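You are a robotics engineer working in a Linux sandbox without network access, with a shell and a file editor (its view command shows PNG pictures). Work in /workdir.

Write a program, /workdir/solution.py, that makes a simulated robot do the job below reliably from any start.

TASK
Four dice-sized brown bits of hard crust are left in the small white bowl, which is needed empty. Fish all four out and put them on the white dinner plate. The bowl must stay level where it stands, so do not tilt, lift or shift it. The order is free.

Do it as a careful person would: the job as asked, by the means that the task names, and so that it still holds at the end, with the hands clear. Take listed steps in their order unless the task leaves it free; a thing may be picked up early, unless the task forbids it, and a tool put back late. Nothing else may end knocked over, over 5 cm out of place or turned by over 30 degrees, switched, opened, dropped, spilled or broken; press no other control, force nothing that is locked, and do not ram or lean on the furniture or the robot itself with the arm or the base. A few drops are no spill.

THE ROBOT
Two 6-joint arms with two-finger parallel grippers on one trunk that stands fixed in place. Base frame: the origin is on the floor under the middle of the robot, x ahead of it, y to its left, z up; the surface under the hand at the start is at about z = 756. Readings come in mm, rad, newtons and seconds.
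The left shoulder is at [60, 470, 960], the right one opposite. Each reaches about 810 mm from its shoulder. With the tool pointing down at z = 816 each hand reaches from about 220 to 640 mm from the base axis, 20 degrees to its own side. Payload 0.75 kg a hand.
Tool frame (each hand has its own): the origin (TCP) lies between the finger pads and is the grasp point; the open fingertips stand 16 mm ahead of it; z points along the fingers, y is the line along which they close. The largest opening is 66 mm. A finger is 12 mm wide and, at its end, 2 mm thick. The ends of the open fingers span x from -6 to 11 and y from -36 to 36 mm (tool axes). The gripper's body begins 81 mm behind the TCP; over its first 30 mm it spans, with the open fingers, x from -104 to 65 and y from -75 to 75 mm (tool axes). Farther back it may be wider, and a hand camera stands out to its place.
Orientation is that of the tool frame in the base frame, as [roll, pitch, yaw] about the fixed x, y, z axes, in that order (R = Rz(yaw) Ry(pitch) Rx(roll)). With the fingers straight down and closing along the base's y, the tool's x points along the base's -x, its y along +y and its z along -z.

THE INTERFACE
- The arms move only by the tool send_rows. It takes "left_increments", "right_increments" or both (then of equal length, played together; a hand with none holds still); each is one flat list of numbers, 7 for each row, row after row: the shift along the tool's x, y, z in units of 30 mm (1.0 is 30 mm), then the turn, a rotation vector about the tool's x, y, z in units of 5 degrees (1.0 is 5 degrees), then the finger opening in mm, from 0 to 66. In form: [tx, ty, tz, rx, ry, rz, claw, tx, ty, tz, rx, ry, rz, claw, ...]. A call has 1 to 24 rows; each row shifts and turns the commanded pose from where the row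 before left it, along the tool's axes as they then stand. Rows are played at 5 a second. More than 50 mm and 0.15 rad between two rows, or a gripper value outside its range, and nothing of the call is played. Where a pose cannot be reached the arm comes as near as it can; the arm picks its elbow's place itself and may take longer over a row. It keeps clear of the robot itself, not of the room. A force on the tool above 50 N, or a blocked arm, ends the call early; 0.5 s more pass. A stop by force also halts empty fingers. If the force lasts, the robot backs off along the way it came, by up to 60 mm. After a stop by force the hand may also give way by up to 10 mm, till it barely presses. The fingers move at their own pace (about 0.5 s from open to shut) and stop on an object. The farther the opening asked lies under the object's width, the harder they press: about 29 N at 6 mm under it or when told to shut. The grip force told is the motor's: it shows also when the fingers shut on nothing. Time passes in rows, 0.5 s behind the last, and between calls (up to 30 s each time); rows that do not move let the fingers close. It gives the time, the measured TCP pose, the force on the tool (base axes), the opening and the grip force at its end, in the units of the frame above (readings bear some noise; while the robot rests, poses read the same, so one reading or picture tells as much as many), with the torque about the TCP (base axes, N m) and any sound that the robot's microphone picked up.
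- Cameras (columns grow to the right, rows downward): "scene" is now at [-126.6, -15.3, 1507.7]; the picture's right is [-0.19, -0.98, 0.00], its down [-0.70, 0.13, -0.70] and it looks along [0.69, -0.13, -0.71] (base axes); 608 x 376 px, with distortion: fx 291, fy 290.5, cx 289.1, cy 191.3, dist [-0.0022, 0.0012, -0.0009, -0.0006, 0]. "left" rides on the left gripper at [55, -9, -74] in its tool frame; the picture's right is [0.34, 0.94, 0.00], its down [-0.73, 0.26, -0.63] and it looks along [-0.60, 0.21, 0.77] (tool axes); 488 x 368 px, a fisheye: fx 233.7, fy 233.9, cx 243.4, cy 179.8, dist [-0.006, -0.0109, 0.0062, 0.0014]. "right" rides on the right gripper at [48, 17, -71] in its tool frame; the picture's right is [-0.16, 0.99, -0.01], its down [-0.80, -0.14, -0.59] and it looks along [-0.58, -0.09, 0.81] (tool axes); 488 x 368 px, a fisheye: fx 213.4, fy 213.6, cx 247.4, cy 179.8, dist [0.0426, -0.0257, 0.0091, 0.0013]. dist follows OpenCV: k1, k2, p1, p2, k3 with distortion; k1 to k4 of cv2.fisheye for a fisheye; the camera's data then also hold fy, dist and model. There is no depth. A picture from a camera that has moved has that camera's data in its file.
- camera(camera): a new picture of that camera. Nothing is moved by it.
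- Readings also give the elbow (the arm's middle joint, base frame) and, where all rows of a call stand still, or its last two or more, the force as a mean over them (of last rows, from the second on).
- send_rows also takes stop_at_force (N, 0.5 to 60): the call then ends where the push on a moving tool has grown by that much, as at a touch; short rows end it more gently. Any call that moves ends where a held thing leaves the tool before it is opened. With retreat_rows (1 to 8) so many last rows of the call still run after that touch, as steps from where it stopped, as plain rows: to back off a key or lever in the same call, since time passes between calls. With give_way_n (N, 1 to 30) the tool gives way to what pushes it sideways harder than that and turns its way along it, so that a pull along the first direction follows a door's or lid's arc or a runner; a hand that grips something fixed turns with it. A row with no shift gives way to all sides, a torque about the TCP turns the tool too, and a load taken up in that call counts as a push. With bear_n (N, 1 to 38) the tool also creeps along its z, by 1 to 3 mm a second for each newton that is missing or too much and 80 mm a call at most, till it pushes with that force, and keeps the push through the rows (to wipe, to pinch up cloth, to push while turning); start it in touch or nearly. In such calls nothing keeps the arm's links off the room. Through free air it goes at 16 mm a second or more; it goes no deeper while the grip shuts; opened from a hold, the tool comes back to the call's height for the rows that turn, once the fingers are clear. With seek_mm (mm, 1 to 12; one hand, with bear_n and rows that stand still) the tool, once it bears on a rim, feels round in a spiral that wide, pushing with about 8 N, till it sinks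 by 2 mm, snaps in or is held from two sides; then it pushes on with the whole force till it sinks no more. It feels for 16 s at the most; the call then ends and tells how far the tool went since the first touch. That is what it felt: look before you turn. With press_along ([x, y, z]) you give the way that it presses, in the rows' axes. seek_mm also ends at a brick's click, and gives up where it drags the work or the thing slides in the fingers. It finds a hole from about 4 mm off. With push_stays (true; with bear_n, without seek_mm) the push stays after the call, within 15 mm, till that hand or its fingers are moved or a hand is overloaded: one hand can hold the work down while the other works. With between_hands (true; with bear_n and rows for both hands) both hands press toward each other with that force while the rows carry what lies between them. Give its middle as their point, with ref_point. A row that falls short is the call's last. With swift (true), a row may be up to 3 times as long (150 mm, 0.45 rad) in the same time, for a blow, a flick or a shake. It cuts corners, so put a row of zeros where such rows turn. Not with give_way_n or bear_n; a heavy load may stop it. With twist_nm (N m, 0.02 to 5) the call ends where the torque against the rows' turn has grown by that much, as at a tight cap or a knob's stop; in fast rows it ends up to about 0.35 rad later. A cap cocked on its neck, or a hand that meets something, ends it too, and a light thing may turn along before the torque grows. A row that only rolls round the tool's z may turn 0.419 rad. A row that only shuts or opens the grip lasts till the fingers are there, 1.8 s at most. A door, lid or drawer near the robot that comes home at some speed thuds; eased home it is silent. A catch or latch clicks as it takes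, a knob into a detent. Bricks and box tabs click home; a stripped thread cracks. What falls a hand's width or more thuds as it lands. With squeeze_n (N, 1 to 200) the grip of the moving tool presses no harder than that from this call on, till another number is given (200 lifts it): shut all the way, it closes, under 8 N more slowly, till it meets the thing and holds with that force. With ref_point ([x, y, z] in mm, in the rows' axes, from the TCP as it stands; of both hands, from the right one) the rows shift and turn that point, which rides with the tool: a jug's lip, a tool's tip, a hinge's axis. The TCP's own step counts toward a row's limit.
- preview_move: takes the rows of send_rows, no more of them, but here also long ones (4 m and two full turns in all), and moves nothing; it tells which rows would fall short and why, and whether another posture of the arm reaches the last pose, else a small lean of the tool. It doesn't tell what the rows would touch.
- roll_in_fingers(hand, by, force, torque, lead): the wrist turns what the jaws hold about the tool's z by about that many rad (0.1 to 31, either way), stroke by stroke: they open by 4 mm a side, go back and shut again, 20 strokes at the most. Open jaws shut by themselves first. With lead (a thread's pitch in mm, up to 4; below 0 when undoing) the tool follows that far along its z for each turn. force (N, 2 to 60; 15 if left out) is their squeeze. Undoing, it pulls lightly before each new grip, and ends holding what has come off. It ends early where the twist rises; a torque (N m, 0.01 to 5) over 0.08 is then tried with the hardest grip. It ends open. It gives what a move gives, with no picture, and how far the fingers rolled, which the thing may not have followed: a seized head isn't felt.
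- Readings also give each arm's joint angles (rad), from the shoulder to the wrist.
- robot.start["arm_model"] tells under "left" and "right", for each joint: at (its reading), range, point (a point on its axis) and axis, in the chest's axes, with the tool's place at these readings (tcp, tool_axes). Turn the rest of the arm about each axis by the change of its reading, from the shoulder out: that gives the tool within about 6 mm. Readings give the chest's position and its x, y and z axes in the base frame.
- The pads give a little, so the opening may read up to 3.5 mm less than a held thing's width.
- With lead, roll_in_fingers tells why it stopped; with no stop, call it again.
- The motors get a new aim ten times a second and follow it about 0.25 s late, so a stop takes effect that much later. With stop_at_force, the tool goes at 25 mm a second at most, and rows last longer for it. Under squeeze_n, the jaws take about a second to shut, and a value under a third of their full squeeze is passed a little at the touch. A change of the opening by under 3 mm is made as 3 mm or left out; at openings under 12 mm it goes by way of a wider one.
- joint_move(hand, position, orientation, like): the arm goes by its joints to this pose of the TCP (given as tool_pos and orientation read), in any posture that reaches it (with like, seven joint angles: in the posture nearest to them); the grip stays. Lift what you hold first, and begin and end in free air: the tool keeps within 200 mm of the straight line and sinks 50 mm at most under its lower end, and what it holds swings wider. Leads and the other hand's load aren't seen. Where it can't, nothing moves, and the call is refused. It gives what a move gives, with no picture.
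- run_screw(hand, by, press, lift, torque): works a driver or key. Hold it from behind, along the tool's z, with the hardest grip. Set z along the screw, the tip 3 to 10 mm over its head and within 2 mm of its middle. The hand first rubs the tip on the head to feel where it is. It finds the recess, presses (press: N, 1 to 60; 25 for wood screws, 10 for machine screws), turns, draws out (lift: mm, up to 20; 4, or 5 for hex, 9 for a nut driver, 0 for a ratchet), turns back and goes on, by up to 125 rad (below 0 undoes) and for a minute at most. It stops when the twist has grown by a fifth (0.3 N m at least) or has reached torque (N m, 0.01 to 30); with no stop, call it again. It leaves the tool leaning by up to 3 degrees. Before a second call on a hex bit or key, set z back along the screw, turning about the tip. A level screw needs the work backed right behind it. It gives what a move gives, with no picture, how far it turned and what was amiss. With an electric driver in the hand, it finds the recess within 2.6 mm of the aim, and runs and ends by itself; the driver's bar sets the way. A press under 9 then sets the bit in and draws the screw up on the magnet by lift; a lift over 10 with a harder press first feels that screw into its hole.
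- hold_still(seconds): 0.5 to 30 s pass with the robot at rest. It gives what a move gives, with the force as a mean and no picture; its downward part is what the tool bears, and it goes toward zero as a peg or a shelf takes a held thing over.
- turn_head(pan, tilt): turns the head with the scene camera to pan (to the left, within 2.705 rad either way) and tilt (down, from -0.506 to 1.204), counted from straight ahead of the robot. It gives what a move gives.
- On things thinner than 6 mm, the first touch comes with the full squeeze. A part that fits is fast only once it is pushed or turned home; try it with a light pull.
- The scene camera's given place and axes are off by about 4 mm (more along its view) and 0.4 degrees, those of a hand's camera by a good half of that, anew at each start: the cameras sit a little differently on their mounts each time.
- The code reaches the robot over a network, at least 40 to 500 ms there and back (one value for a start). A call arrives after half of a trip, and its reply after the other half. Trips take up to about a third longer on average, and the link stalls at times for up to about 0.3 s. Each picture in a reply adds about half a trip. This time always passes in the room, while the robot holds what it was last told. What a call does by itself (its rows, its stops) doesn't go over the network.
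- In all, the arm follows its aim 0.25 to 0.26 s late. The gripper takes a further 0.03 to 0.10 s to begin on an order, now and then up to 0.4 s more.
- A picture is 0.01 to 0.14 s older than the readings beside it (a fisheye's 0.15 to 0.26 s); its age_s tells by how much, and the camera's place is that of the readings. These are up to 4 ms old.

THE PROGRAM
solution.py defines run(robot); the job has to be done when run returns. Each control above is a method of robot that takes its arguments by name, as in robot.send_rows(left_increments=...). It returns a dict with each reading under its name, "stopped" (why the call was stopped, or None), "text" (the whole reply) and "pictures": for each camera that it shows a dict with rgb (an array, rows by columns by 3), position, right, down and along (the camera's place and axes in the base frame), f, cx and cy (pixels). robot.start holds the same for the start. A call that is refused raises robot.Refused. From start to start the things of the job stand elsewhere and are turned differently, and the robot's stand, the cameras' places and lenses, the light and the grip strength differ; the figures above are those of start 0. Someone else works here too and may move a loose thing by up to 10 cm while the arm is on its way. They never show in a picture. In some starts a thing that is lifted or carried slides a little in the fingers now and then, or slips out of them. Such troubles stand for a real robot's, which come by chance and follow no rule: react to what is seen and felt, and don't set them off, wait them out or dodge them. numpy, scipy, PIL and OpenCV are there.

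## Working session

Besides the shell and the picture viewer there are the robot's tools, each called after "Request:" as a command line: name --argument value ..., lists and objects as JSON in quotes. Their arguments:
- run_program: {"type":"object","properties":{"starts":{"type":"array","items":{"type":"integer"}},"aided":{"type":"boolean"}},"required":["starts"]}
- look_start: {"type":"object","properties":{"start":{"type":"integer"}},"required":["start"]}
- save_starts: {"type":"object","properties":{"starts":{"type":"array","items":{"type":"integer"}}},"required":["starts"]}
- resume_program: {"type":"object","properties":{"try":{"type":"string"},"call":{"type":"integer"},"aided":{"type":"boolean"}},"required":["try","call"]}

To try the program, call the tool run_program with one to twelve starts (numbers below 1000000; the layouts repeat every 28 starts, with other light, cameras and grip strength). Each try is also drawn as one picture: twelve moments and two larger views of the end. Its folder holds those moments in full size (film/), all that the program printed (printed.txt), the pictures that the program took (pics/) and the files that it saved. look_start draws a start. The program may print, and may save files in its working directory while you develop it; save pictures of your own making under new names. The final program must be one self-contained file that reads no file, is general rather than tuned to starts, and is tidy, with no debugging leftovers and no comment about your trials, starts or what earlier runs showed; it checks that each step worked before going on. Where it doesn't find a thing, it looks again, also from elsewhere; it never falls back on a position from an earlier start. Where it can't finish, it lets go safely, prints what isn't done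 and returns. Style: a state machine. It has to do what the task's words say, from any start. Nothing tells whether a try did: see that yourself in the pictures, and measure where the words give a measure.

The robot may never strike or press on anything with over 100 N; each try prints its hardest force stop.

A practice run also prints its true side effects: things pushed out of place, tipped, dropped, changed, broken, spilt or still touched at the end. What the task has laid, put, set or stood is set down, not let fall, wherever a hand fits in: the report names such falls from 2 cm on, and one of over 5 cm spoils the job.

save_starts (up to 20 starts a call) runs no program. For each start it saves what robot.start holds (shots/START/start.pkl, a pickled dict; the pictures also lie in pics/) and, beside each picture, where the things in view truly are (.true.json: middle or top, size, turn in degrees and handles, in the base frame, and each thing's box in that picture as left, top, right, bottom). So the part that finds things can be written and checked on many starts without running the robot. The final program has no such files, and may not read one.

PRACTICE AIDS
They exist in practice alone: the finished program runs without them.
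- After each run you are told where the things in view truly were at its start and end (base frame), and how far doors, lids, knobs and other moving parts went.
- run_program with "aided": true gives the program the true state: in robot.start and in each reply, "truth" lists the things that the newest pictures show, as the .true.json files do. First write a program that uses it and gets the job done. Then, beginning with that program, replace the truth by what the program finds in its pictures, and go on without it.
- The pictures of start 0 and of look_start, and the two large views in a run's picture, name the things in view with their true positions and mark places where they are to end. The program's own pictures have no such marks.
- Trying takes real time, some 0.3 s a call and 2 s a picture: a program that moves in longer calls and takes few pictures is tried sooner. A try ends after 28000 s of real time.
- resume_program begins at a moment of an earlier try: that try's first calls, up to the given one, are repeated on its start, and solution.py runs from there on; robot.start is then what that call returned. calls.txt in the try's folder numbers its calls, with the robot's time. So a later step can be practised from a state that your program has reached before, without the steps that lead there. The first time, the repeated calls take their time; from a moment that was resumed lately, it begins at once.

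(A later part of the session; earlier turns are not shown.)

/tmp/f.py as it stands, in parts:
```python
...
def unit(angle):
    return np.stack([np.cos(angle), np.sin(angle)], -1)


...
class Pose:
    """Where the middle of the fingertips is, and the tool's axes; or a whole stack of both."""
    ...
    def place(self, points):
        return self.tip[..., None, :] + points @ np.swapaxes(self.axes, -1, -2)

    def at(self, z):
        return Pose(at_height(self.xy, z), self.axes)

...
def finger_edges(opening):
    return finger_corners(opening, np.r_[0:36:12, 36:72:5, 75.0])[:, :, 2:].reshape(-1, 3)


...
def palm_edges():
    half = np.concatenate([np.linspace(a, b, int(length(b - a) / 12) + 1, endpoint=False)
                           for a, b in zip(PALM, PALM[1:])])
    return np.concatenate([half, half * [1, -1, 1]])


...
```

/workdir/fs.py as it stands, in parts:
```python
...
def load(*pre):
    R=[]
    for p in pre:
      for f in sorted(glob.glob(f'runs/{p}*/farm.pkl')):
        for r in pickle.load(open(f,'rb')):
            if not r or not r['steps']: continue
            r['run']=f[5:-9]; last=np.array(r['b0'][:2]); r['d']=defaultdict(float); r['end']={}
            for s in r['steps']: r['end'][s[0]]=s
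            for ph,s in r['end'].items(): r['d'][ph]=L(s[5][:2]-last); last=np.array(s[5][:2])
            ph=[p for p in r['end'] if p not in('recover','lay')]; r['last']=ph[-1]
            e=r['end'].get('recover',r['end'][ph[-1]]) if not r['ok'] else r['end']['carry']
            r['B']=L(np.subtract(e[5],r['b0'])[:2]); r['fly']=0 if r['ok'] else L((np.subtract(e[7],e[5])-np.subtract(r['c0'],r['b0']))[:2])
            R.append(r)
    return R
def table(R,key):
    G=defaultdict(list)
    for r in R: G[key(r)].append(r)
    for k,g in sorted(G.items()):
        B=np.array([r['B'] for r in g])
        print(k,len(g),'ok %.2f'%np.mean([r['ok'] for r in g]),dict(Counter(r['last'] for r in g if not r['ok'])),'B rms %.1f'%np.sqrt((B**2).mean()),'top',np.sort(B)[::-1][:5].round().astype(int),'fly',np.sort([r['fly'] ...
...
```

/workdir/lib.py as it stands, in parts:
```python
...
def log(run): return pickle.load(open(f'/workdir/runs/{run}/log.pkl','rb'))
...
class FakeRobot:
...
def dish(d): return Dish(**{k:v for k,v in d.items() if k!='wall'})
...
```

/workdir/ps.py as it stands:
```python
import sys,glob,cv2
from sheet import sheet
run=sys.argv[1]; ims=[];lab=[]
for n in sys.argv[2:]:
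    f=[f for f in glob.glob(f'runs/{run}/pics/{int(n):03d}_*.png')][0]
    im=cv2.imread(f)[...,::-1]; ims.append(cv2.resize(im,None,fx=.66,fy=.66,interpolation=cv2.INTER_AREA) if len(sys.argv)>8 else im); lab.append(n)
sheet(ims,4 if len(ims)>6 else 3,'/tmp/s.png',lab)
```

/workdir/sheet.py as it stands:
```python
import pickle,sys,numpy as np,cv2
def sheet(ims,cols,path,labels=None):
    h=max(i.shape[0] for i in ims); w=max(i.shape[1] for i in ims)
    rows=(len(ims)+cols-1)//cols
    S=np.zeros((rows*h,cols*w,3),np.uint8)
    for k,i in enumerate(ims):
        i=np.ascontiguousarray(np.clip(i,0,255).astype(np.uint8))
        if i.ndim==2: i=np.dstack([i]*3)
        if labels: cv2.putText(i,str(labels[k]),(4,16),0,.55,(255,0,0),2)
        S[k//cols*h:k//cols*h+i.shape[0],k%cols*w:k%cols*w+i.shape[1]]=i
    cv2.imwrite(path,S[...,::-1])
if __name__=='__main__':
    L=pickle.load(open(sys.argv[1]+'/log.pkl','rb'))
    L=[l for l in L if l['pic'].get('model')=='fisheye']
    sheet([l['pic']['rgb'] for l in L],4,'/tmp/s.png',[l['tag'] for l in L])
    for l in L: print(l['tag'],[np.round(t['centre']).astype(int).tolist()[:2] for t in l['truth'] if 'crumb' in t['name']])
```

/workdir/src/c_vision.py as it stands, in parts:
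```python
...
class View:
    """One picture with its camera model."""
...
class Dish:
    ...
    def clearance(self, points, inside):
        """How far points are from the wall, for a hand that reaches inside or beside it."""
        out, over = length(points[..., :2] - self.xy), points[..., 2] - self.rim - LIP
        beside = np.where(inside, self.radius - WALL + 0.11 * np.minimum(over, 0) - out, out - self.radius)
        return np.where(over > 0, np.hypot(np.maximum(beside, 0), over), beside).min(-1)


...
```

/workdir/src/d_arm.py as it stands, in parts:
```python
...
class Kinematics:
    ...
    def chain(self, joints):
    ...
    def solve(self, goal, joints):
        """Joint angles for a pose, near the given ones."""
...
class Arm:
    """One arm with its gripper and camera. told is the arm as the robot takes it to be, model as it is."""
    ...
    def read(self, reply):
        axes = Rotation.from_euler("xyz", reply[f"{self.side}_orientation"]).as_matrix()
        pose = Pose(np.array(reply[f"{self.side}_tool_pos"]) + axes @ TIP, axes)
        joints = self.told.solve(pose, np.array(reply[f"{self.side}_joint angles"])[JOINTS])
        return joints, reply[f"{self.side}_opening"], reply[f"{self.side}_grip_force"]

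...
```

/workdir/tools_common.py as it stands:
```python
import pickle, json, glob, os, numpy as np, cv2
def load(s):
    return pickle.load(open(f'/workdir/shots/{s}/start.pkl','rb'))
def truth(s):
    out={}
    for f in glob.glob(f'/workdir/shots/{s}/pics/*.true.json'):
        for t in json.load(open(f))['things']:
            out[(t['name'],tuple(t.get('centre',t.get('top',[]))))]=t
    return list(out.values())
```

Request:
run_program --starts '[58,48,50,40,38,47,41,29,33,13,57,36]' --aided true

```text
start 58: the program ran to its end; ended at 3121 s after 2768 calls; force stops 1, the hardest at 50 N; side effects: none; picture: runs/063_start58/film.png
truly, at the start (base frame, mm): crumb of crust middle [323.0, -163.0, 771.0], turned -130.0 degrees; dinner plate middle [482.0, -306.0, 775.0], turned 41.0 degrees; crumb of crust middle [341.0, -118.0, 771.0], turned -13.0 degrees; crumb of crust middle [288.0, -136.0, 770.0], turned -80.0 degrees; crumb of crust middle [315.0, -94.0, 771.0], turned 114.0 degrees; small bowl middle [320.0, -124.0, 791.0], turned 70.0 degrees; badge press lever middle [373.0, -442.0, 880.0], turned to -0.0 degrees (shut 0.0, open 21.0); badge press middle [402.0, -473.0, 833.0], turned -137.0 degrees; silver ring middle [509.0, -531.0, 766.0], turned -137.0 degrees; jewelry cleaner lid middle [542.0, -657.0, 857.0], turned to -0.0 degrees (shut 0.0, open 105.0); heat press start button middle [605.0, -407.0, 780.0], slid to -0.0 (shut 0.0, open 2.0); jewelry cleaner start button middle [467.0, -625.0, 804.0], slid to -0.0 (shut 0.0, open 2.0); heat press platen middle [709.0, -453.0, 821.0], turned to -0.0 degrees (shut 0.0, open 80.0); jewelry cleaner middle [536.0, -649.0, 808.0], turned -142.0 degrees; badge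 blank middle [355.0, -570.0, 767.0], turned -162.0 degrees; blank coaster middle [467.0, -59.0, 766.0], turned 37.0 degrees
truly, at the end (base frame, mm): crumb of crust middle [316.0, -104.0, 771.0], turned 107.0 degrees; dinner plate middle [482.0, -306.0, 775.0], turned 41.0 degrees; crumb of crust middle [296.0, -135.0, 771.0], turned 92.0 degrees; crumb of crust middle [272.0, -111.0, 770.0], turned -68.0 degrees; crumb of crust middle [291.0, -83.0, 771.0], turned 4.0 degrees; small bowl middle [294.0, -111.0, 791.0], turned 60.0 degrees; blank coaster middle [467.0, -59.0, 766.0], turned 37.0 degrees; eraser middle [547.0, -27.0, 768.0], turned -73.0 degrees; crumpled paper middle [539.0, 72.0, 785.0], turned 69.0 degrees; badge press lever middle [373.0, -442.0, 880.0], turned to -0.0 degrees (shut 0.0, open 21.0); record player record player speed dial middle [577.0, 438.0, 875.0], turned to 0.0 degrees (shut 0.0, open 120.0); desk top drawer middle [568.0, -159.0, 591.0], slid to 0.0 (shut 0.0, open 447.0); badge blank middle [234.0, -456.0, 767.0], turned -81.0 degrees; whiteboard eraser middle [643.0, 47.0, 778.0], turned -147.0 degrees; crumpled paper middle [599.0, 155.0, 785.0], turned 43.0 degrees; glue stick cap middle [707.0, -111.0, 839.0], turned -137.0 degrees
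truly, parts that move: badge press lever turns from 0 (shut) to 21 (open) degrees: -0 at the start, -0 to -0 on the way, -0 at the end; jewelry cleaner lid turns from 0 (shut) to 105 (open) degrees: -0 at the start, -0 to -0 on the way, -0 at the end; heat press start button slides from 0 (shut) to 2 (open) mm: -0 at the start, -0 to -0 on the way, -0 at the end; jewelry cleaner start button slides from 0 (shut) to 2 (open) mm: -0 at the start, -0 to -0 on the way, -0 at the end; heat press platen turns from 0 (shut) to 80 (open) degrees: -0 at the start, -0 to -0 on the way, -0 at the end; record player record player speed dial turns from 0 (shut) to 120 (open) degrees: 0 at the start, 0 to 0 on the way, 0 at the end; music keyboard top c key slides from 0 (shut) to 6 (open) mm: -0 at the start, -0 to -0 on the way, -0 at the end; music keyboard high b key slides from 0 (shut) to 6 (open) mm: -0 at the start, -0 to -0 on the way, -0 at the end
101 cycles in 4237 s

start 48: the program ran to its end; ended at 3487 s after 2616 calls; force stops 0; side effects: none; picture: runs/063_start48/film.png
truly, at the start (base frame, mm): crumb of crust middle [391.0, 171.0, 774.0], turned 114.0 degrees; dinner plate middle [616.0, 233.0, 778.0], turned -75.0 degrees; crumb of crust middle [394.0, 209.0, 774.0], turned 68.0 degrees; crumb of crust middle [348.0, 166.0, 774.0], turned 60.0 degrees; crumb of crust middle [342.0, 214.0, 774.0], turned 135.0 degrees; small bowl middle [372.0, 187.0, 794.0], turned 75.0 degrees; crumpled paper middle [346.0, 470.0, 789.0], turned 113.0 degrees; blank coaster middle [386.0, 357.0, 769.0], turned 102.0 degrees; eraser middle [473.0, 454.0, 777.0], turned -47.0 degrees; badge press lever middle [643.0, 56.0, 883.0], turned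 to -0.0 degrees (shut 0.0, open 21.0); badge blank middle [588.0, -67.0, 771.0], turned -88.0 degrees; crumpled paper middle [343.0, 592.0, 789.0], turned 92.0 degrees; whiteboard eraser middle [454.0, 556.0, 781.0], turned -98.0 degrees; nail polish cap middle [603.0, -149.0, 823.0], turned -88.0 degrees; nail polish bottle middle [603.0, -149.0, 789.0], turned -88.0 degrees; glue stick cap middle [616.0, 501.0, 843.0], turned -88.0 degrees
truly, at the end (base frame, mm): crumb of crust middle [403.0, 119.0, 774.0], turned -5.0 degrees; dinner plate middle [616.0, 233.0, 778.0], turned -75.0 degrees; crumb of crust middle [383.0, 154.0, 772.0], turned -150.0 degrees; crumb of crust middle [358.0, 135.0, 774.0], turned 120.0 degrees; crumb of crust middle [339.0, 130.0, 772.0], turned 25.0 degrees; small bowl middle [378.0, 157.0, 794.0], turned 70.0 degrees; blank coaster middle [386.0, 357.0, 769.0], turned 102.0 degrees; badge press lever middle [643.0, 56.0, 883.0], turned to -0.0 degrees (shut 0.0, open 21.0); badge blank middle [588.0, -67.0, 771.0], turned -88.0 degrees; eraser middle [473.0, 454.0, 777.0], turned -47.0 degrees; crumpled paper middle [346.0, 470.0, 789.0], turned 113.0 degrees; badge press middle [686.0, 57.0, 836.0], turned -88.0 degrees; desk top drawer middle [534.0, 364.0, 595.0], slid to 27.1 (shut 0.0, open 447.0); nail polish cap middle [603.0, -149.0, 823.0], turned -88.0 degrees; badge blank middle [677.0, -67.0, 771.0], turned -104.0 degrees; nail polish bottle middle [603.0, -149.0, 789.0], turned -88.0 degrees
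truly, parts that move: badge press lever turns from 0 (shut) to 21 (open) degrees: -0 at the start, -0 to -0 on the way, -0 at the end; label maker delete button slides from 0 (shut) to 2 (open) mm: -0 at the start, -0 to -0 on the way, -0 at the end; desk top drawer slides from 0 (shut) to 447 (open) mm: 27.1 at the start, 27.1 to 27.1 on the way, 27.1 at the end
104 cycles in 4221 s

start 50: the program ran to its end; ended at 3307 s after 2806 calls; force stops 0; side effects: mixing bowl was pushed out of place; mixing bowl was to be left alone; picture: runs/063_start50/film.png
truly, at the start (base frame, mm): crumb of crust middle [388.0, 31.0, 759.0], turned -139.0 degrees; dinner plate middle [574.0, 168.0, 764.0], turned 2.0 degrees; crumb of crust middle [360.0, 62.0, 759.0], turned 102.0 degrees; crumb of crust middle [340.0, 14.0, 759.0], turned 33.0 degrees; crumb of crust middle [326.0, 45.0, 760.0], turned 96.0 degrees; small bowl middle [357.0, 41.0, 781.0], turned 118.0 degrees; badge press lever middle [601.0, 0.0, 869.0], turned to -0.0 degrees (shut 0.0, open 21.0); badge blank middle [522.0, -124.0, 756.0], turned -74.0 degrees; nail polish cap middle [518.0, -219.0, 808.0], turned -61.0 degrees; nail polish bottle middle [518.0, -219.0, 775.0], turned -61.0 degrees; gel polish cap middle [580.0, -201.0, 808.0], turned -80.0 degrees; gel polish bottle middle [580.0, -201.0, 775.0], turned -80.0 degrees; blank coaster middle [412.0, 290.0, 755.0], turned 46.0 degrees; badge blank middle [627.0, -126.0, 756.0], turned -132.0 degrees; badge press middle [644.0, 1.0, 822.0], turned -89.0 degrees; top coat cap middle [617.0, -251.0, 808.0], turned -131.0 degrees
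truly, at the end (base frame, mm): crumb of crust middle [392.0, 96.0, 759.0], turned -6.0 degrees; dinner plate middle [574.0, 168.0, 764.0], turned 2.0 degrees; crumb of crust middle [419.0, 97.0, 759.0], turned -14.0 degrees; crumb of crust middle [364.0, 90.0, 759.0], turned 125.0 degrees; crumb of crust middle [385.0, 122.0, 758.0], turned -10.0 degrees; small bowl middle [374.0, 107.0, 781.0], turned 92.0 degrees; blank coaster middle [412.0, 290.0, 755.0], turned 46.0 degrees; badge press lever middle [601.0, 0.0, 869.0], turned to -0.0 degrees (shut 0.0, open 21.0); badge blank middle [522.0, -124.0, 756.0], turned -74.0 degrees; badge press middle [644.0, 1.0, 822.0], turned -89.0 degrees; eraser middle [387.0, 424.0, 757.0], turned -75.0 degrees; nail polish cap middle [518.0, -219.0, 808.0], turned -61.0 degrees; badge blank middle [627.0, -126.0, 756.0], turned -132.0 degrees; nail polish bottle middle [518.0, -219.0, 775.0], turned -61.0 degrees; gel polish cap middle [580.0, -201.0, 808.0], turned -80.0 degrees; gel polish bottle middle [580.0, -201.0, 775.0], turned -80.0 degrees
truly, parts that move: badge press lever turns from 0 (shut) to 21 (open) degrees: -0 at the start, -0 to -0 on the way, -0 at the end; label maker delete button slides from 0 (shut) to 2 (open) mm: -0 at the start, -0 to -0 on the way, -0 at the end; desk top drawer slides from 0 (shut) to 447 (open) mm: 0 at the start, 0 to 0 on the way, 0 at the end; heat press start button slides from 0 (shut) to 2 (open) mm: -0 at the start, -0 to -0 on the way, -0 at the end
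106 cycles in 4207 s

start 40: the program ran to its end; ended at 3316 s after 2651 calls; force stops 2, the hardest at 50 N; side effects: none; picture: runs/063_start40/film.png
truly, at the start (base frame, mm): crumb of crust middle [336.0, -244.0, 766.0], turned -10.0 degrees; dinner plate middle [539.0, -367.0, 770.0], turned 126.0 degrees; crumb of crust middle [352.0, -213.0, 767.0], turned -122.0 degrees; crumb of crust middle [293.0, -215.0, 767.0], turned 4.0 degrees; crumb of crust middle [323.0, -185.0, 767.0], turned -97.0 degrees; small bowl middle [330.0, -221.0, 789.0], turned 46.0 degrees; badge press lever middle [404.0, -475.0, 875.0], turned to -0.0 degrees (shut 0.0, open 21.0); nail polish cap middle [200.0, -535.0, 815.0], turned -107.0 degrees; gel polish cap middle [263.0, -602.0, 815.0], turned -139.0 degrees; badge blank middle [288.0, -475.0, 763.0], turned -156.0 degrees; badge press middle [432.0, -508.0, 828.0], turned -139.0 degrees; badge blank middle [297.0, -544.0, 763.0], turned 178.0 degrees; top coat cap middle [205.0, -613.0, 815.0], turned -139.0 degrees; nail polish bottle middle [200.0, -535.0, 781.0], turned -107.0 degrees; gel polish bottle middle [263.0, -602.0, 781.0], turned -139.0 degrees; badge blank middle [383.0, -603.0, 763.0], turned -164.0 degrees
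truly, at the end (base frame, mm): crumb of crust middle [320.0, -221.0, 766.0], turned 76.0 degrees; dinner plate middle [539.0, -367.0, 770.0], turned 126.0 degrees; crumb of crust middle [357.0, -239.0, 767.0], turned -71.0 degrees; crumb of crust middle [328.0, -256.0, 767.0], turned -10.0 degrees; crumb of crust middle [363.0, -212.0, 766.0], turned -117.0 degrees; small bowl middle [337.0, -237.0, 789.0], turned 39.0 degrees; badge press lever middle [404.0, -475.0, 875.0], turned to -0.0 degrees (shut 0.0, open 21.0); blank coaster middle [516.0, -143.0, 761.0], turned -5.0 degrees; badge blank middle [288.0, -475.0, 763.0], turned -156.0 degrees; badge press middle [432.0, -508.0, 828.0], turned -139.0 degrees; badge blank middle [297.0, -544.0, 763.0], turned 178.0 degrees; nail polish cap middle [200.0, -535.0, 815.0], turned -107.0 degrees; nail polish bottle middle [200.0, -535.0, 781.0], turned -107.0 degrees; eraser middle [595.0, -48.0, 764.0], turned -123.0 degrees; gel polish cap middle [263.0, -602.0, 815.0], turned -139.0 degrees; gel polish bottle middle [263.0, -602.0, 781.0], turned -139.0 degrees
truly, parts that move: badge press lever turns from 0 (shut) to 21 (open) degrees: -0 at the start, -0 to -0 on the way, -0 at the end; music keyboard top c key slides from 0 (shut) to 6 (open) mm: -0 at the start, -0 to -0 on the way, -0 at the end; record player record player speed dial turns from 0 (shut) to 120 (open) degrees: 0 at the start, 0 to 0 on the way, 0 at the end; music keyboard high b key slides from 0 (shut) to 6 (open) mm: -0 at the start, -0 to -0 on the way, -0 at the end; music keyboard high a sharp key slides from 0 (shut) to 6 (open) mm: -0 at the start, -0 to -0 on the way, -0 at the end; music keyboard high a key slides from 0 (shut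) to 6 (open) mm: -0 at the start, -0 to -0 on the way, -0 at the end; desk top drawer slides from 0 (shut) to 447 (open) mm: 57.8 at the start, 57.8 to 57.8 on the way, 57.8 at the end; heat press start button slides from 0 (shut) to 2 (open) mm: -0 at the start, -0 to -0 on the way, -0 at the end
98 cycles in 4239 s

start 38: the program ran to its end; ended at 3357 s after 2540 calls; force stops 0; side effects: none; picture: runs/063_start38/film.png
truly, at the start (base frame, mm): crumb of crust middle [424.0, 44.0, 774.0], turned 72.0 degrees; dinner plate middle [644.0, 142.0, 778.0], turned 1.0 degrees; crumb of crust middle [428.0, 80.0, 774.0], turned -74.0 degrees; crumb of crust middle [387.0, 32.0, 774.0], turned -13.0 degrees; crumb of crust middle [382.0, 74.0, 773.0], turned -67.0 degrees; small bowl middle [414.0, 58.0, 795.0], turned 88.0 degrees; badge press lever middle [563.0, -53.0, 883.0], turned to -0.0 degrees (shut 0.0, open 21.0); nail polish cap middle [496.0, -221.0, 822.0], turned -76.0 degrees; nail polish bottle middle [496.0, -221.0, 789.0], turned -76.0 degrees; eraser middle [416.0, 367.0, 771.0], turned 137.0 degrees; blank coaster middle [494.0, 284.0, 769.0], turned 110.0 degrees; badge blank middle [546.0, -177.0, 770.0], turned -95.0 degrees; crumpled paper middle [367.0, 445.0, 788.0], turned 125.0 degrees; top coat cap middle [565.0, -302.0, 822.0], turned -95.0 degrees; gel polish cap middle [599.0, -255.0, 822.0], turned -95.0 degrees; badge press middle [606.0, -59.0, 836.0], turned -98.0 degrees
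truly, at the end (base frame, mm): crumb of crust middle [460.0, 83.0, 774.0], turned -110.0 degrees; dinner plate middle [644.0, 142.0, 778.0], turned 1.0 degrees; crumb of crust middle [401.0, 84.0, 773.0], turned -5.0 degrees; crumb of crust middle [405.0, 40.0, 779.0], turned -53.0 degrees; crumb of crust middle [374.0, 98.0, 773.0], turned -38.0 degrees; small bowl middle [415.0, 73.0, 795.0], turned 89.0 degrees; badge press lever middle [565.0, -57.0, 883.0], turned to -0.0 degrees (shut 0.0, open 21.0); blank coaster middle [494.0, 284.0, 769.0], turned 110.0 degrees; badge press middle [608.0, -62.0, 836.0], turned -96.0 degrees; eraser middle [416.0, 367.0, 771.0], turned 137.0 degrees; badge blank middle [546.0, -177.0, 770.0], turned -95.0 degrees; nail polish cap middle [496.0, -221.0, 822.0], turned -76.0 degrees; nail polish bottle middle [496.0, -221.0, 789.0], turned -76.0 degrees; badge blank middle [628.0, -185.0, 770.0], turned -81.0 degrees; desk top drawer middle [561.0, 275.0, 594.0], slid to 0.0 (shut 0.0, open 447.0); top coat cap middle [565.0, -302.0, 822.0], turned -95.0 degrees
truly, parts that move: badge press lever turns from 0 (shut) to 21 (open) degrees: -0 at the start, -0 to -0 on the way, -0 at the end; label maker z key slides from 0 (shut) to 2 (open) mm: -0 at the start, -0 to -0 on the way, -0 at the end; label maker a key slides from 0 (shut) to 2 (open) mm: -0 at the start, -0 to -0 on the way, -0 at the end; label maker s key slides from 0 (shut) to 2 (open) mm: -0 at the start, -0 to -0 on the way, -0 at the end; label maker delete button slides from 0 (shut) to 2 (open) mm: -0 at the start, -0 to -0 on the way, -0 at the end; heat press start button slides from 0 (shut) to 2 (open) mm: -0 at the start, -0 to -0 on the way,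 -0 at the end; desk top drawer slides from 0 (shut) to 447 (open) mm: 0 at the start, 0 to 0 on the way, 0 at the end
91 cycles in 4217 s

start 47: the program ran to its end; ended at 3473 s after 3018 calls; force stops 0; side effects: none; picture: runs/063_start47/film.png
truly, at the start (base frame, mm): crumb of crust middle [387.0, 97.0, 762.0], turned -158.0 degrees; dinner plate middle [568.0, 277.0, 766.0], turned -178.0 degrees; crumb of crust middle [392.0, 126.0, 762.0], turned -8.0 degrees; crumb of crust middle [353.0, 82.0, 762.0], turned -178.0 degrees; crumb of crust middle [361.0, 117.0, 762.0], turned 76.0 degrees; small bowl middle [369.0, 100.0, 784.0], turned 100.0 degrees; nail polish cap middle [542.0, -87.0, 810.0], turned -125.0 degrees; nail polish bottle middle [542.0, -87.0, 777.0], turned -125.0 degrees; badge press lever middle [608.0, 109.0, 871.0], turned to -0.0 degrees (shut 0.0, open 21.0); badge blank middle [592.0, -12.0, 758.0], turned -77.0 degrees; top coat cap middle [597.0, -216.0, 811.0], turned -40.0 degrees; blank coaster middle [444.0, 408.0, 757.0], turned 154.0 degrees; eraser middle [364.0, 490.0, 759.0], turned -54.0 degrees; crumpled paper middle [293.0, 531.0, 776.0], turned 136.0 degrees; top coat bottle middle [597.0, -216.0, 777.0], turned -40.0 degrees; badge blank middle [665.0, -20.0, 758.0], turned -99.0 degrees
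truly, at the end (base frame, mm): crumb of crust middle [389.0, 120.0, 762.0], turned -48.0 degrees; dinner plate middle [568.0, 277.0, 766.0], turned -178.0 degrees; crumb of crust middle [375.0, 78.0, 761.0], turned -173.0 degrees; crumb of crust middle [404.0, 88.0, 762.0], turned -110.0 degrees; crumb of crust middle [366.0, 105.0, 760.0], turned -107.0 degrees; small bowl middle [387.0, 94.0, 784.0], turned 97.0 degrees; badge press lever middle [608.0, 109.0, 871.0], turned to -0.0 degrees (shut 0.0, open 21.0); nail polish cap middle [542.0, -87.0, 810.0], turned -125.0 degrees; badge blank middle [592.0, -12.0, 758.0], turned -77.0 degrees; nail polish bottle middle [542.0, -87.0, 777.0], turned -125.0 degrees; badge press middle [651.0, 109.0, 824.0], turned -90.0 degrees; badge blank middle [665.0, -20.0, 758.0], turned -99.0 degrees; blank coaster middle [444.0, 408.0, 757.0], turned 154.0 degrees; top coat cap middle [597.0, -216.0, 811.0], turned -40.0 degrees; top coat bottle middle [597.0, -216.0, 777.0], turned -40.0 degrees; gel polish cap middle [663.0, -173.0, 810.0], turned -81.0 degrees
truly, parts that move: badge press lever turns from 0 (shut) to 21 (open) degrees: -0 at the start, -0 to -0 on the way, -0 at the end; label maker c key slides from 0 (shut) to 2 (open) mm: -0 at the start, -0 to -0 on the way, -0 at the end; heat press start button slides from 0 (shut) to 2 (open) mm: -0 at the start, -0 to -0 on the way, -0 at the end; desk top drawer slides from 0 (shut) to 447 (open) mm: 0 at the start, 0 to 0 on the way, 0 at the end
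114 cycles in 4235 s

start 41: the program crashed; ended at 141 s after 124 calls; force stops 0; side effects: none; picture: runs/063_start41/film.png
truly, at the start (base frame, mm): 
truly, at the end (base frame, mm): 
truly, parts that move: badge press lever turns from 0 (shut) to 21 (open) degrees: -0 at the start, -0 to -0 on the way, -0 at the end; label maker s key slides from 0 (shut) to 2 (open) mm: -0 at the start, -0 to -0 on the way, -0 at the end; label maker d key slides from 0 (shut) to 2 (open) mm: -0 at the start, -0 to -0 on the way, -0 at the end
Traceback (most recent call last):
  File "solution.py", line 1439, in run
    a.move(a.model.within_reach(p.pose.at(j.low-5)),150); a.move(p.pose.at(p.pose.z+26),50)
                                                          ~~~~~~^^^^^^^^^^^^^^^^^^^^^^^^^^^
  File "solution.py", line 741, in move
    self.follow(path, rest, free)
    ~~~~~~~~~~~^^^^^^^^^^^^^^^^^^
  File "solution.py", line 723, in follow
    self.play(aims, rest)
    ~~~~~~~~~^^^^^^^^^^^^
  File "solution.py", line 705, in play
    reply = self.robot.send_rows(**{f"{self.side}_increments": numbers}, **options)
  File "solution.py", line 1410, in send_rows
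    c=min(C(),key=lambda t:length(np.subtract(t['size'],s.rec['size']))*30+length(tip-t['centre']))
ValueError: min() iterable argument is empty

start 29: the program ran to its end; ended at 3442 s after 2786 calls; force stops 1, the hardest at 50 N; side effects: none; picture: runs/063_start29/film.png
truly, at the start (base frame, mm): dinner plate middle [542.0, 774.0, 770.0], turned -150.0 degrees; crumb of crust middle [403.0, 622.0, 766.0], turned 53.0 degrees; crumb of crust middle [405.0, 571.0, 766.0], turned -85.0 degrees; crumb of crust middle [368.0, 587.0, 766.0], turned 103.0 degrees; small bowl middle [404.0, 589.0, 787.0], turned 145.0 degrees
truly, at the end (base frame, mm): crumb of crust middle [396.0, 595.0, 766.0], turned -179.0 degrees; dinner plate middle [542.0, 774.0, 770.0], turned -150.0 degrees; crumb of crust middle [423.0, 574.0, 765.0], turned 77.0 degrees; crumb of crust middle [407.0, 565.0, 766.0], turned 94.0 degrees; crumb of crust middle [426.0, 598.0, 766.0], turned 85.0 degrees; small bowl middle [404.0, 584.0, 787.0], turned 144.0 degrees; blank coaster middle [364.0, 770.0, 761.0], turned 145.0 degrees; eraser middle [259.0, 832.0, 764.0], turned -64.0 degrees; crumpled paper middle [174.0, 777.0, 781.0], turned -176.0 degrees; badge blank middle [679.0, 538.0, 763.0], turned -14.0 degrees; badge press lever middle [693.0, 653.0, 875.0], turned to -0.0 degrees (shut 0.0, open 21.0); desk top drawer middle [376.0, 816.0, 587.0], slid to 46.2 (shut 0.0, open 447.0); badge press middle [725.0, 683.0, 828.0], turned -47.0 degrees; badge blank middle [774.0, 555.0, 763.0], turned -23.0 degrees; whiteboard eraser middle [203.0, 922.0, 773.0], turned -57.0 degrees; gold bangle middle [488.0, 968.0, 763.0], turned -47.0 degrees
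truly, parts that move: badge press lever turns from 0 (shut) to 21 (open) degrees: -0 at the start, -0 to -0 on the way, -0 at the end; desk top drawer slides from 0 (shut) to 447 (open) mm: 46.2 at the start, 46.2 to 46.2 on the way, 46.2 at the end
99 cycles in 4226 s

start 33: the program ran to its end; ended at 3486 s after 2151 calls; force stops 1, the hardest at 50 N; side effects: crust crumb was dropped, not set down; picture: runs/063_start33/film.png
truly, at the start (base frame, mm): crumb of crust middle [358.0, 138.0, 777.0], turned -3.0 degrees; dinner plate middle [560.0, 187.0, 781.0], turned 101.0 degrees; crumb of crust middle [358.0, 189.0, 777.0], turned -95.0 degrees; crumb of crust middle [322.0, 128.0, 777.0], turned 169.0 degrees; crumb of crust middle [315.0, 175.0, 778.0], turned 51.0 degrees; small bowl middle [345.0, 154.0, 799.0], turned 92.0 degrees; badge press lever middle [569.0, -2.0, 886.0], turned to -0.0 degrees (shut 0.0, open 21.0); nail polish cap middle [539.0, -209.0, 826.0], turned -90.0 degrees; badge blank middle [557.0, -129.0, 774.0], turned -72.0 degrees; badge press middle [612.0, 0.0, 839.0], turned -87.0 degrees; eraser middle [395.0, 391.0, 775.0], turned -80.0 degrees; blank coaster middle [359.0, 298.0, 772.0], turned 52.0 degrees; crumpled paper middle [289.0, 440.0, 792.0], turned 102.0 degrees; nail polish bottle middle [539.0, -209.0, 793.0], turned -90.0 degrees; glue stick cap middle [570.0, 442.0, 846.0], turned -90.0 degrees; whiteboard eraser middle [410.0, 501.0, 784.0], turned -100.0 degrees
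truly, at the end (base frame, mm): crumb of crust middle [286.0, -189.0, 772.0], turned 122.0 degrees; dinner plate middle [560.0, 187.0, 781.0], turned 101.0 degrees; crumb of crust middle [321.0, 175.0, 777.0], turned -56.0 degrees; crumb of crust middle [335.0, 216.0, 776.0], turned 39.0 degrees; crumb of crust middle [361.0, 190.0, 775.0], turned 143.0 degrees; small bowl middle [334.0, 190.0, 799.0], turned 72.0 degrees; blank coaster middle [359.0, 304.0, 772.0], turned 51.0 degrees; eraser middle [395.0, 391.0, 775.0], turned -80.0 degrees; crumpled paper middle [289.0, 440.0, 792.0], turned 102.0 degrees; badge press lever middle [569.0, -2.0, 886.0], turned to -0.0 degrees (shut 0.0, open 21.0); whiteboard eraser middle [410.0, 501.0, 784.0], turned -100.0 degrees; desk top drawer middle [512.0, 306.0, 598.0], slid to 0.0 (shut 0.0, open 447.0); badge press middle [612.0, 0.0, 839.0], turned -87.0 degrees; glue stick cap middle [570.0, 442.0, 846.0], turned -90.0 degrees; glue stick middle [570.0, 442.0, 807.0], turned -90.0 degrees; nail polish cap middle [539.0, -209.0, 826.0], turned -90.0 degrees
truly, parts that move: badge press lever turns from 0 (shut) to 21 (open) degrees: -0 at the start, -0 to -0 on the way, -0 at the end; label maker z key slides from 0 (shut) to 2 (open) mm: -0 at the start, -0 to -0 on the way, -0 at the end; label maker a key slides from 0 (shut) to 2 (open) mm: -0 at the start, -0 to -0 on the way, -0 at the end; label maker s key slides from 0 (shut) to 2 (open) mm: -0 at the start, -0 to -0 on the way, -0 at the end; label maker d key slides from 0 (shut) to 2 (open) mm: -0 at the start, -0 to -0 on the way, -0 at the end; desk top drawer slides from 0 (shut) to 447 (open) mm: 0 at the start, 0 to 0 on the way, 0 at the end;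 heat press start button slides from 0 (shut) to 2 (open) mm: -0 at the start, -0 to -0 on the way, -0 at the end
79 cycles in 4242 s

start 13: the program crashed; ended at 38 s after 33 calls; force stops 0; side effects: mixing bowl is still touched; picture: runs/063_start13/film.png
truly, at the start (base frame, mm): 
truly, at the end (base frame, mm): 
truly, parts that move: label maker z key slides from 0 (shut) to 2 (open) mm: -0 at the start, -0 to -0 on the way, -0 at the end; label maker x key slides from 0 (shut) to 2 (open) mm: -0 at the start, -0 to -0 on the way, -0 at the end; label maker c key slides from 0 (shut) to 2 (open) mm: -0 at the start, -0 to -0 on the way, -0 at the end; label maker v key slides from 0 (shut) to 2 (open) mm: -0 at the start, -0 to -0 on the way, -0 at the end; label maker a key slides from 0 (shut) to 2 (open) mm: -0 at the start, -0 to -0 on the way, -0 at the end; label maker b key slides from 0 (shut) to 2 (open) mm: -0 at the start, -0 to -0 on the way, -0 at the end; badge press lever turns from 0 (shut) to 21 (open) degrees: -0 at the start, -0 to -0 on the way, -0 at the end; desk top drawer slides from 0 (shut) to 447 (open) mm: 0 at the start, 0 to 0 on the way, 0 at the end
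Traceback (most recent call last):
  File "solution.py", line 1440, in run
    spy.phase='descend'; descend(j,v)
                         ~~~~~~~^^^^^
  File "solution.py", line 1463, in descend
    j.descend()
    ~~~~~~~~~^^
  File "solution.py", line 1292, in descend
    arm.lift_off(0.9)
    ~~~~~~~~~~~~^^^^^
  File "solution.py", line 793, in lift_off
    self.nudge(self.pressed + height, 0.6)
    ~~~~~~~~~~^^^^^^^^^^^^^^^^^^^^^^^^^^^^
  File "solution.py", line 767, in nudge
    self.play([self.aim + change + slack])
    ~~~~~~~~~^^^^^^^^^^^^^^^^^^^^^^^^^^^^^
  File "solution.py", line 705, in play
    reply = self.robot.send_rows(**{f"{self.side}_increments": numbers}, **options)
  File "solution.py", line 1410, in send_rows
    c=min(C(),key=lambda t:length(np.subtract(t['size'],s.rec['size']))*30+length(tip-t['centre']))
ValueError: min() iterable argument is empty

start 57: the program ran to its end; ended at 3317 s after 2722 calls; force stops 4, the hardest at 50 N; side effects: mixing bowl was to be left alone; picture: runs/063_start57/film.png
truly, at the start (base frame, mm): dinner plate middle [542.0, 774.0, 770.0], turned -150.0 degrees; crumb of crust middle [403.0, 622.0, 766.0], turned 53.0 degrees; crumb of crust middle [405.0, 571.0, 766.0], turned -85.0 degrees; small bowl middle [404.0, 589.0, 787.0], turned 145.0 degrees
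truly, at the end (base frame, mm): crumb of crust middle [437.0, 643.0, 766.0], turned -120.0 degrees; dinner plate middle [542.0, 774.0, 770.0], turned -150.0 degrees; crumb of crust middle [451.0, 604.0, 766.0], turned 145.0 degrees; crumb of crust middle [459.0, 627.0, 766.0], turned 38.0 degrees; crumb of crust middle [424.0, 618.0, 764.0], turned 65.0 degrees; small bowl middle [440.0, 623.0, 787.0], turned 146.0 degrees; blank coaster middle [364.0, 770.0, 761.0], turned 145.0 degrees; badge press lever middle [693.0, 653.0, 875.0], turned to -0.0 degrees (shut 0.0, open 21.0); badge blank middle [679.0, 538.0, 763.0], turned -14.0 degrees; eraser middle [259.0, 832.0, 764.0], turned -64.0 degrees; crumpled paper middle [174.0, 777.0, 781.0], turned -176.0 degrees; badge press middle [725.0, 683.0, 828.0], turned -47.0 degrees; desk top drawer middle [376.0, 816.0, 587.0], slid to 46.2 (shut 0.0, open 447.0); heat press start button middle [657.0, 886.0, 775.0], slid to -0.0 (shut 0.0, open 2.0); badge blank middle [774.0, 555.0, 763.0], turned -23.0 degrees; nail polish cap middle [778.0, 486.0, 815.0], turned -47.0 degrees
truly, parts that move: badge press lever turns from 0 (shut) to 21 (open) degrees: -0 at the start, -0 to -0 on the way, -0 at the end; desk top drawer slides from 0 (shut) to 447 (open) mm: 46.2 at the start, 46.2 to 46.2 on the way, 46.2 at the end; heat press start button slides from 0 (shut) to 2 (open) mm: -0 at the start, -0 to -0 on the way, -0 at the end
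102 cycles in 4216 s

start 36: the program ran to its end; ended at 3414 s after 2805 calls; force stops 0; side effects: none; picture: runs/063_start36/film.png
truly, at the start (base frame, mm): crumb of crust middle [473.0, 100.0, 776.0], turned 91.0 degrees; dinner plate middle [670.0, 146.0, 780.0], turned 15.0 degrees; crumb of crust middle [477.0, 141.0, 776.0], turned 147.0 degrees; crumb of crust middle [445.0, 109.0, 776.0], turned -98.0 degrees; crumb of crust middle [429.0, 150.0, 776.0], turned -144.0 degrees; small bowl middle [454.0, 127.0, 797.0], turned 83.0 degrees; blank coaster middle [478.0, 319.0, 771.0], turned 98.0 degrees; crumpled paper middle [463.0, 464.0, 790.0], turned 117.0 degrees; eraser middle [549.0, 379.0, 773.0], turned -66.0 degrees; crumpled paper middle [453.0, 550.0, 790.0], turned 83.0 degrees; whiteboard eraser middle [558.0, 497.0, 783.0], turned -107.0 degrees; badge press lever middle [657.0, -44.0, 885.0], turned to -0.0 degrees (shut 0.0, open 21.0); glue stick cap middle [710.0, 419.0, 844.0], turned -97.0 degrees; badge blank middle [584.0, -151.0, 772.0], turned -53.0 degrees; tape roll middle [638.0, 488.0, 775.0], turned -97.0 degrees; glue stick middle [710.0, 419.0, 805.0], turned -97.0 degrees
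truly, at the end (base frame, mm): crumb of crust middle [496.0, 88.0, 776.0], turned -80.0 degrees; dinner plate middle [670.0, 146.0, 780.0], turned 15.0 degrees; crumb of crust middle [477.0, 130.0, 776.0], turned -45.0 degrees; crumb of crust middle [484.0, 83.0, 774.0], turned -76.0 degrees; crumb of crust middle [447.0, 115.0, 774.0], turned -156.0 degrees; small bowl middle [458.0, 120.0, 797.0], turned 84.0 degrees; blank coaster middle [478.0, 319.0, 771.0], turned 98.0 degrees; badge press lever middle [657.0, -44.0, 885.0], turned to -0.0 degrees (shut 0.0, open 21.0); eraser middle [549.0, 379.0, 773.0], turned -66.0 degrees; badge press middle [699.0, -40.0, 838.0], turned -86.0 degrees; badge blank middle [584.0, -151.0, 772.0], turned -53.0 degrees; crumpled paper middle [463.0, 464.0, 790.0], turned 117.0 degrees; desk top drawer middle [635.0, 292.0, 597.0], slid to 0.0 (shut 0.0, open 447.0); heat press start button middle [825.0, 129.0, 785.0], slid to -0.0 (shut 0.0, open 2.0); badge blank middle [685.0, -152.0, 772.0], turned -112.0 degrees; gold bangle middle [778.0, 311.0, 772.0], turned -97.0 degrees
truly, parts that move: badge press lever turns from 0 (shut) to 21 (open) degrees: -0 at the start, -0 to -0 on the way, -0 at the end; label maker a key slides from 0 (shut) to 2 (open) mm: -0 at the start, -0 to -0 on the way, -0 at the end; label maker z key slides from 0 (shut) to 2 (open) mm: -0 at the start, -0 to -0 on the way, -0 at the end; label maker x key slides from 0 (shut) to 2 (open) mm: -0 at the start, -0 to -0 on the way, -0 at the end; label maker c key slides from 0 (shut) to 2 (open) mm: -0 at the start, -0 to -0 on the way, -0 at the end; label maker v key slides from 0 (shut) to 2 (open) mm: -0 at the start, -0 to -0 on the way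, -0 at the end; desk top drawer slides from 0 (shut) to 447 (open) mm: 0 at the start, 0 to 0 on the way, 0 at the end; heat press start button slides from 0 (shut) to 2 (open) mm: -0 at the start, -0 to -0 on the way, -0 at the end
108 cycles in 4220 s
```

```bash
cd /workdir && cat src/*.py > solution.py; python fs.py 063 "r['lift']" "r['relax']" "r['pinch'],r['lift'],r['relax']"
```

```text
Traceback (most recent call last):
  File "/workdir/fs.py", line 26, in <module>
    R=load(*sys.argv[1].split(','))
  File "/workdir/fs.py", line 14, in load
    ph=[p for p in r['end'] if p not in('recover','lay')]; r['last']=ph[-1]
                                                                     ~~^^^^
IndexError: list index out of range
```

```bash
cd /workdir && sed -i "s/if not r or not r\['steps'\]: continue/if not r or not r['steps'] or r['steps'][0][0]!='go': continue/" fs.py && python fs.py 063 "r['lift']" "r['relax']" "r['pinch'],r['lift'],r['relax']"
```

```text
fast 344 ok 0.60 {'lift': 65, 'pinch': 57, 'carry': 6, 'up': 5, 'rise': 4} B rms 3.3 top [41 16 11 10 10] fly [60 34 32 32 30] F 1
same 341 ok 0.62 {'lift': 121, 'rise': 3, 'carry': 3, 'up': 1} B rms 2.9 top [23 18 14 13 12] fly [34 30 24 23 20] F 3
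slow 308 ok 0.63 {'pinch': 62, 'lift': 31, 'up': 8, 'carry': 6, 'rise': 6} B rms 2.9 top [17 17 16 10  8] fly [31 27 25 22 21] F 5
False 533 ok 0.62 {'lift': 119, 'pinch': 60, 'carry': 7, 'up': 7, 'rise': 7} B rms 2.6 top [16 16 14 13 12] fly [32 31 30 28 21] F 6
True 460 ok 0.61 {'pinch': 59, 'lift': 98, 'up': 7, 'carry': 8, 'rise': 6} B rms 3.4 top [41 23 18 17 17] fly [60 34 34 32 30] F 3
(4.5, 'fast', False) 149 ok 0.66 {'pinch': 19, 'lift': 27, 'carry': 2, 'rise': 1, 'up': 2} B rms 2.6 top [16  9  6  6  6] fly [32 28 20 18  7] F 0
(4.5, 'fast', True) 119 ok 0.61 {'lift': 20, 'pinch': 19, 'up': 3, 'rise': 3, 'carry': 2} B rms 4.3 top [41 10 10  5  4] fly [60 34 32 20 18] F 1
(4.5, 'same', False) 145 ok 0.64 {'lift': 50, 'up': 1, 'rise': 1} B rms 2.8 top [14 13 12  6  6] fly [30 20 11 11 10] F 2
(4.5, 'same', True) 134 ok 0.65 {'lift': 44, 'rise': 1, 'carry': 2} B rms 3.4 top [23 18  9  7  6] fly [34 24 23 16 14] F 1
(4.5, 'slow', False) 129 ok 0.64 {'lift': 16, 'up': 3, 'pinch': 24, 'rise': 3, 'carry': 1} B rms 3.0 top [16 10  8  8  6] fly [31 20 20 20 17] F 3
(4.5, 'slow', True) 115 ok 0.64 {'pinch': 26, 'lift': 7, 'up': 4, 'carry': 3, 'rise': 1} B rms 3.1 top [17 17  8  8  5] fly [25 22 19 18 18] F 1
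(10.5, 'fast', False) 41 ok 0.49 {'pinch': 11, 'lift': 9, 'carry': 1} B rms 2.2 top [7 5 4 4 4] fly [12  6  4  4  4] F 0
(10.5, 'fast', True) 35 ok 0.49 {'lift': 9, 'pinch': 8, 'carry': 1} B rms 2.7 top [11  6  4  4  3] fly [30 30  7  7  7] F 0
(10.5, 'same', False) 35 ok 0.60 {'lift': 12, 'rise': 1, 'carry': 1} B rms 1.9 top [5 4 3 3 2] fly [18 12  8  8  8] F 0
(10.5, 'same', True) 27 ok 0.44 {'lift': 15} B rms 2.1 top [6 5 4 3 2] fly [16 14  9  8  8] F 0
(10.5, 'slow', False) 34 ok 0.56 {'lift': 5, 'pinch': 6, 'carry': 2, 'rise': 1, 'up': 1} B rms 1.9 top [4 4 3 3 3] fly [21 16 13 12 11] F 1
(10.5, 'slow', True) 30 ok 0.67 {'lift': 3, 'pinch': 6, 'rise': 1} B rms 2.3 top [5 4 4 4 4] fly [27  6  4  4  4] F 0
{'go': 0.03, 'descend': 1.09, 'pinch': 1.94, 'lift': 2.33, 'up': 0.08, 'rise': 0.0, 'carry': 0.0, 'lay': 0.27, 'recover': 1.51}
```

```bash
cd /workdir && cat > fa.py <<'EOF'
from fs import *
R=load('063')
for r in R:
    r['side']='side' if abs(r['askew'])<45 else 'end'; r['flat']=r['tilt']<15; r['ask']=abs(r['askew']) if r['side']=='side' else 90-abs(r['askew'])
    e=r['end'].get('descend')
    if e:
        fr=np.array([[np.cos(r['heading']),np.sin(r['heading'])],[-np.sin(r['heading']),np.cos(r['heading'])]])
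        r['e']=fr@(e[2][:2]-r['off']-e[7][:2]); r['z']=e[2][2]-r['floor']
R=[r for r in R if 'e' in r]
if __name__=='__main__':
  table(R,lambda r:(r['flat'],r['side'],int(np.digitize(r['size'][0],[18.5,20.5]))))
  F=[r for r in R if r['flat']]
  print('lean x'); table(F,lambda r:(r['side'],int(np.digitize(r['lean'][0],[-3,3,10,16]))))
  print('lean y'); table(F,lambda r:(r['side'],int(np.digitize(abs(r['lean'][1]),[1,4]))))
  print('askew'); table(F,lambda r:(r['side'],int(np.digitize(r['ask'],[6,13]))))
EOF
python fa.py | cut -c1-190 | sed -E "s/\{.*\}//"
```

```text
(False, 'end', 0) 18 ok 0.78  B rms 2.2 top [5 4 3 3 2] fly [12  4  4  1  0] F 0
(False, 'end', 1) 29 ok 0.90  B rms 1.7 top [5 4 3 2 2] fly [7 1 1 0 0] F 0
(False, 'end', 2) 6 ok 0.83  B rms 2.2 top [4 3 1 1 0] fly [10  0  0  0  0] F 0
(False, 'side', 0) 42 ok 0.26  B rms 5.6 top [23 16 16  8  6] fly [20 12  7  7  5] F 2
(False, 'side', 1) 51 ok 0.49  B rms 1.7 top [4 4 4 4 3] fly [18 11  6  5  5] F 0
(False, 'side', 2) 86 ok 0.53  B rms 2.5 top [17  5  4  4  4] fly [60 34 25 20 20] F 0
(True, 'end', 0) 118 ok 0.45  B rms 2.2 top [7 6 6 5 5] fly [30 30 27 18 14] F 0
(True, 'end', 1) 24 ok 0.54  B rms 1.8 top [4 4 3 3 2] fly [16 16  7  6  4] F 0
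(True, 'end', 2) 16 ok 0.06  B rms 3.6 top [11  4  4  4  3] fly [21 13 12 11  9] F 1
(True, 'side', 0) 185 ok 0.58  B rms 4.8 top [41 18 17 14 13] fly [31 28 24 22 20] F 4
(True, 'side', 1) 187 ok 0.68  B rms 2.1 top [10  6  6  6  5] fly [32 30 23 12  9] F 1
(True, 'side', 2) 231 ok 0.81  B rms 2.1 top [10  6  5  5  5] fly [34 32 20 18 18] F 1
lean x
('end', 0) 22 ok 0.32  B rms 2.0 top [4 4 4 3 3] fly [30 27 18 16 12] F 0
('end', 1) 35 ok 0.54  B rms 2.2 top [6 4 4 4 3] fly [16 14 11  7  6] F 1
('end', 2) 45 ok 0.53  B rms 2.0 top [6 5 5 4 3] fly [11  8  8  8  8] F 0
('end', 3) 29 ok 0.28  B rms 2.9 top [11  4  4  4  3] fly [30  8  7  6  5] F 0
('end', 4) 27 ok 0.33  B rms 2.5 top [7 4 4 4 4] fly [21 13 12  9  7] F 0
('side', 0) 176 ok 0.82  B rms 2.2 top [13  6  5  4  4] fly [16  8  8  7  7] F 1
('side', 1) 127 ok 0.71  B rms 2.6 top [17  9  8  7  6] fly [34 30 24 22 20] F 3
('side', 2) 121 ok 0.67  B rms 2.9 top [14 10 10  6  6] fly [18 17 15 10 10] F 0
('side', 3) 110 ok 0.63  B rms 2.6 top [9 8 8 6 5] fly [32 31 20 18 16] F 0
('side', 4) 69 ok 0.54  B rms 6.1 top [41 18 12 10  6] fly [32 28 23 19 18] F 2
lean y
('end', 0) 61 ok 0.44  B rms 2.4 top [11  4  4  4  4] fly [30 21 16 12 11] F 1
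('end', 1) 68 ok 0.37  B rms 2.3 top [6 5 4 4 4] fly [30 18 16 13 12] F 0
('end', 2) 29 ok 0.52  B rms 2.3 top [7 6 5 3 2] fly [27 14  8  8  7] F 0
('side', 0) 265 ok 0.68  B rms 2.6 top [17 10  9  8  8] fly [32 32 31 24 22] F 1
('side', 1) 199 ok 0.71  B rms 4.0 top [41 14 13 12  9] fly [34 28 23 19 18] F 2
('side', 2) 139 ok 0.71  B rms 2.7 top [18 10 10  7  6] fly [30 16 14 11  9] F 3
askew
('end', 0) 61 ok 0.43  B rms 2.7 top [11  6  5  5  4] fly [27 16 13 12  8] F 0
('end', 1) 53 ok 0.57  B rms 1.6 top [4 4 3 3 3] fly [30 16 11  8  7] F 0
('end', 2) 44 ok 0.25  B rms 2.6 top [7 6 4 4 4] fly [30 21 18 14 12] F 1
('side', 0) 303 ok 0.72  B rms 2.5 top [17 13 10  9  8] fly [34 22 20 16 14] F 4
('side', 1) 195 ok 0.72  B rms 3.7 top [41 14 10  6  5] fly [24 20 18 17 16] F 2
('side', 2) 105 ok 0.59  B rms 3.7 top [18 12 10  9  8] fly [32 32 31 30 28] F 0
```

```bash
cd /workdir && cat > t_56.py <<'EOF'
from lib import *
import json
D=log('058_start56'); l=D['log'][9]; a=Arm(FakeRobot(D['start']),'left'); a.model.zero=l['zero']; q,_,_=a.read(l['r']); told=a.told.chain(q)[0]; v=View(l['pic'])
Rm=told.axes.T@v.axes; pm=(v.position-told.tip)@told.axes
b=dish(l['bowl'])
for n,sh in((334,(0,0)),(346,(10,-8)),(368,(18,-17))):
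    p=json.load(open(f'runs/057_start56/pics/{n}_left.json')); p['rgb']=np.zeros((9,9,3)); w=View(p)
    ax=w.axes@Rm.T; P=Pose(w.position-ax@pm,ax); qq=a.told.solve(P,q); M,pts,_=a.model.chain(qq)
    bb=replace(b,xy=b.xy+sh); G=M.at(b.floor+9)
    print(n,M.tip,'h%.0f'%np.degrees(M.heading),np.degrees(unit(M.heading+np.array([0,np.pi/2]))@M.lean),'fingers %.1f'%bb.clearance(G.place(finger_edges(25)),True),'palm %.1f'%bb.clearance(G.place(palm_edges()),False),'low',G.place(palm_edges())[:,2].min()-b.floor,np.round(qq,2).tolist(),pts[3:5])
EOF
python t_56.py; python ps.py 057_start56 334 346 368
```

```text
334 [337.4  68.7 815.2] h-94 [28.1 -5.4] fingers -4.4 palm 8.7 low 47.74859825712042 [1.09, 0.92, 0.95, -0.28, 1.64, -0.5] [[ 268.2   51.7 1032.6]
 [ 310.7  -33.8 1003.1]]
346 [344.7  62.2 815.9] h-98 [28.1 -2.5] fingers -4.2 palm 9.9 low 49.689207923230015 [1.08, 0.97, 0.85, -0.27, 1.7, -0.59] [[ 277.5   46.3 1028.9]
 [ 321.7  -39.9 1004.5]]
368 [355.9  47.7 815.5] h-92 [25.  -5.1] fingers -1.6 palm 14.6 low 56.509812108848905 [1.07, 1.03, 0.73, -0.25, 1.71, -0.53] [[ 287.2   41.8 1026.9]
 [ 333.3  -45.1 1008.9]]
```

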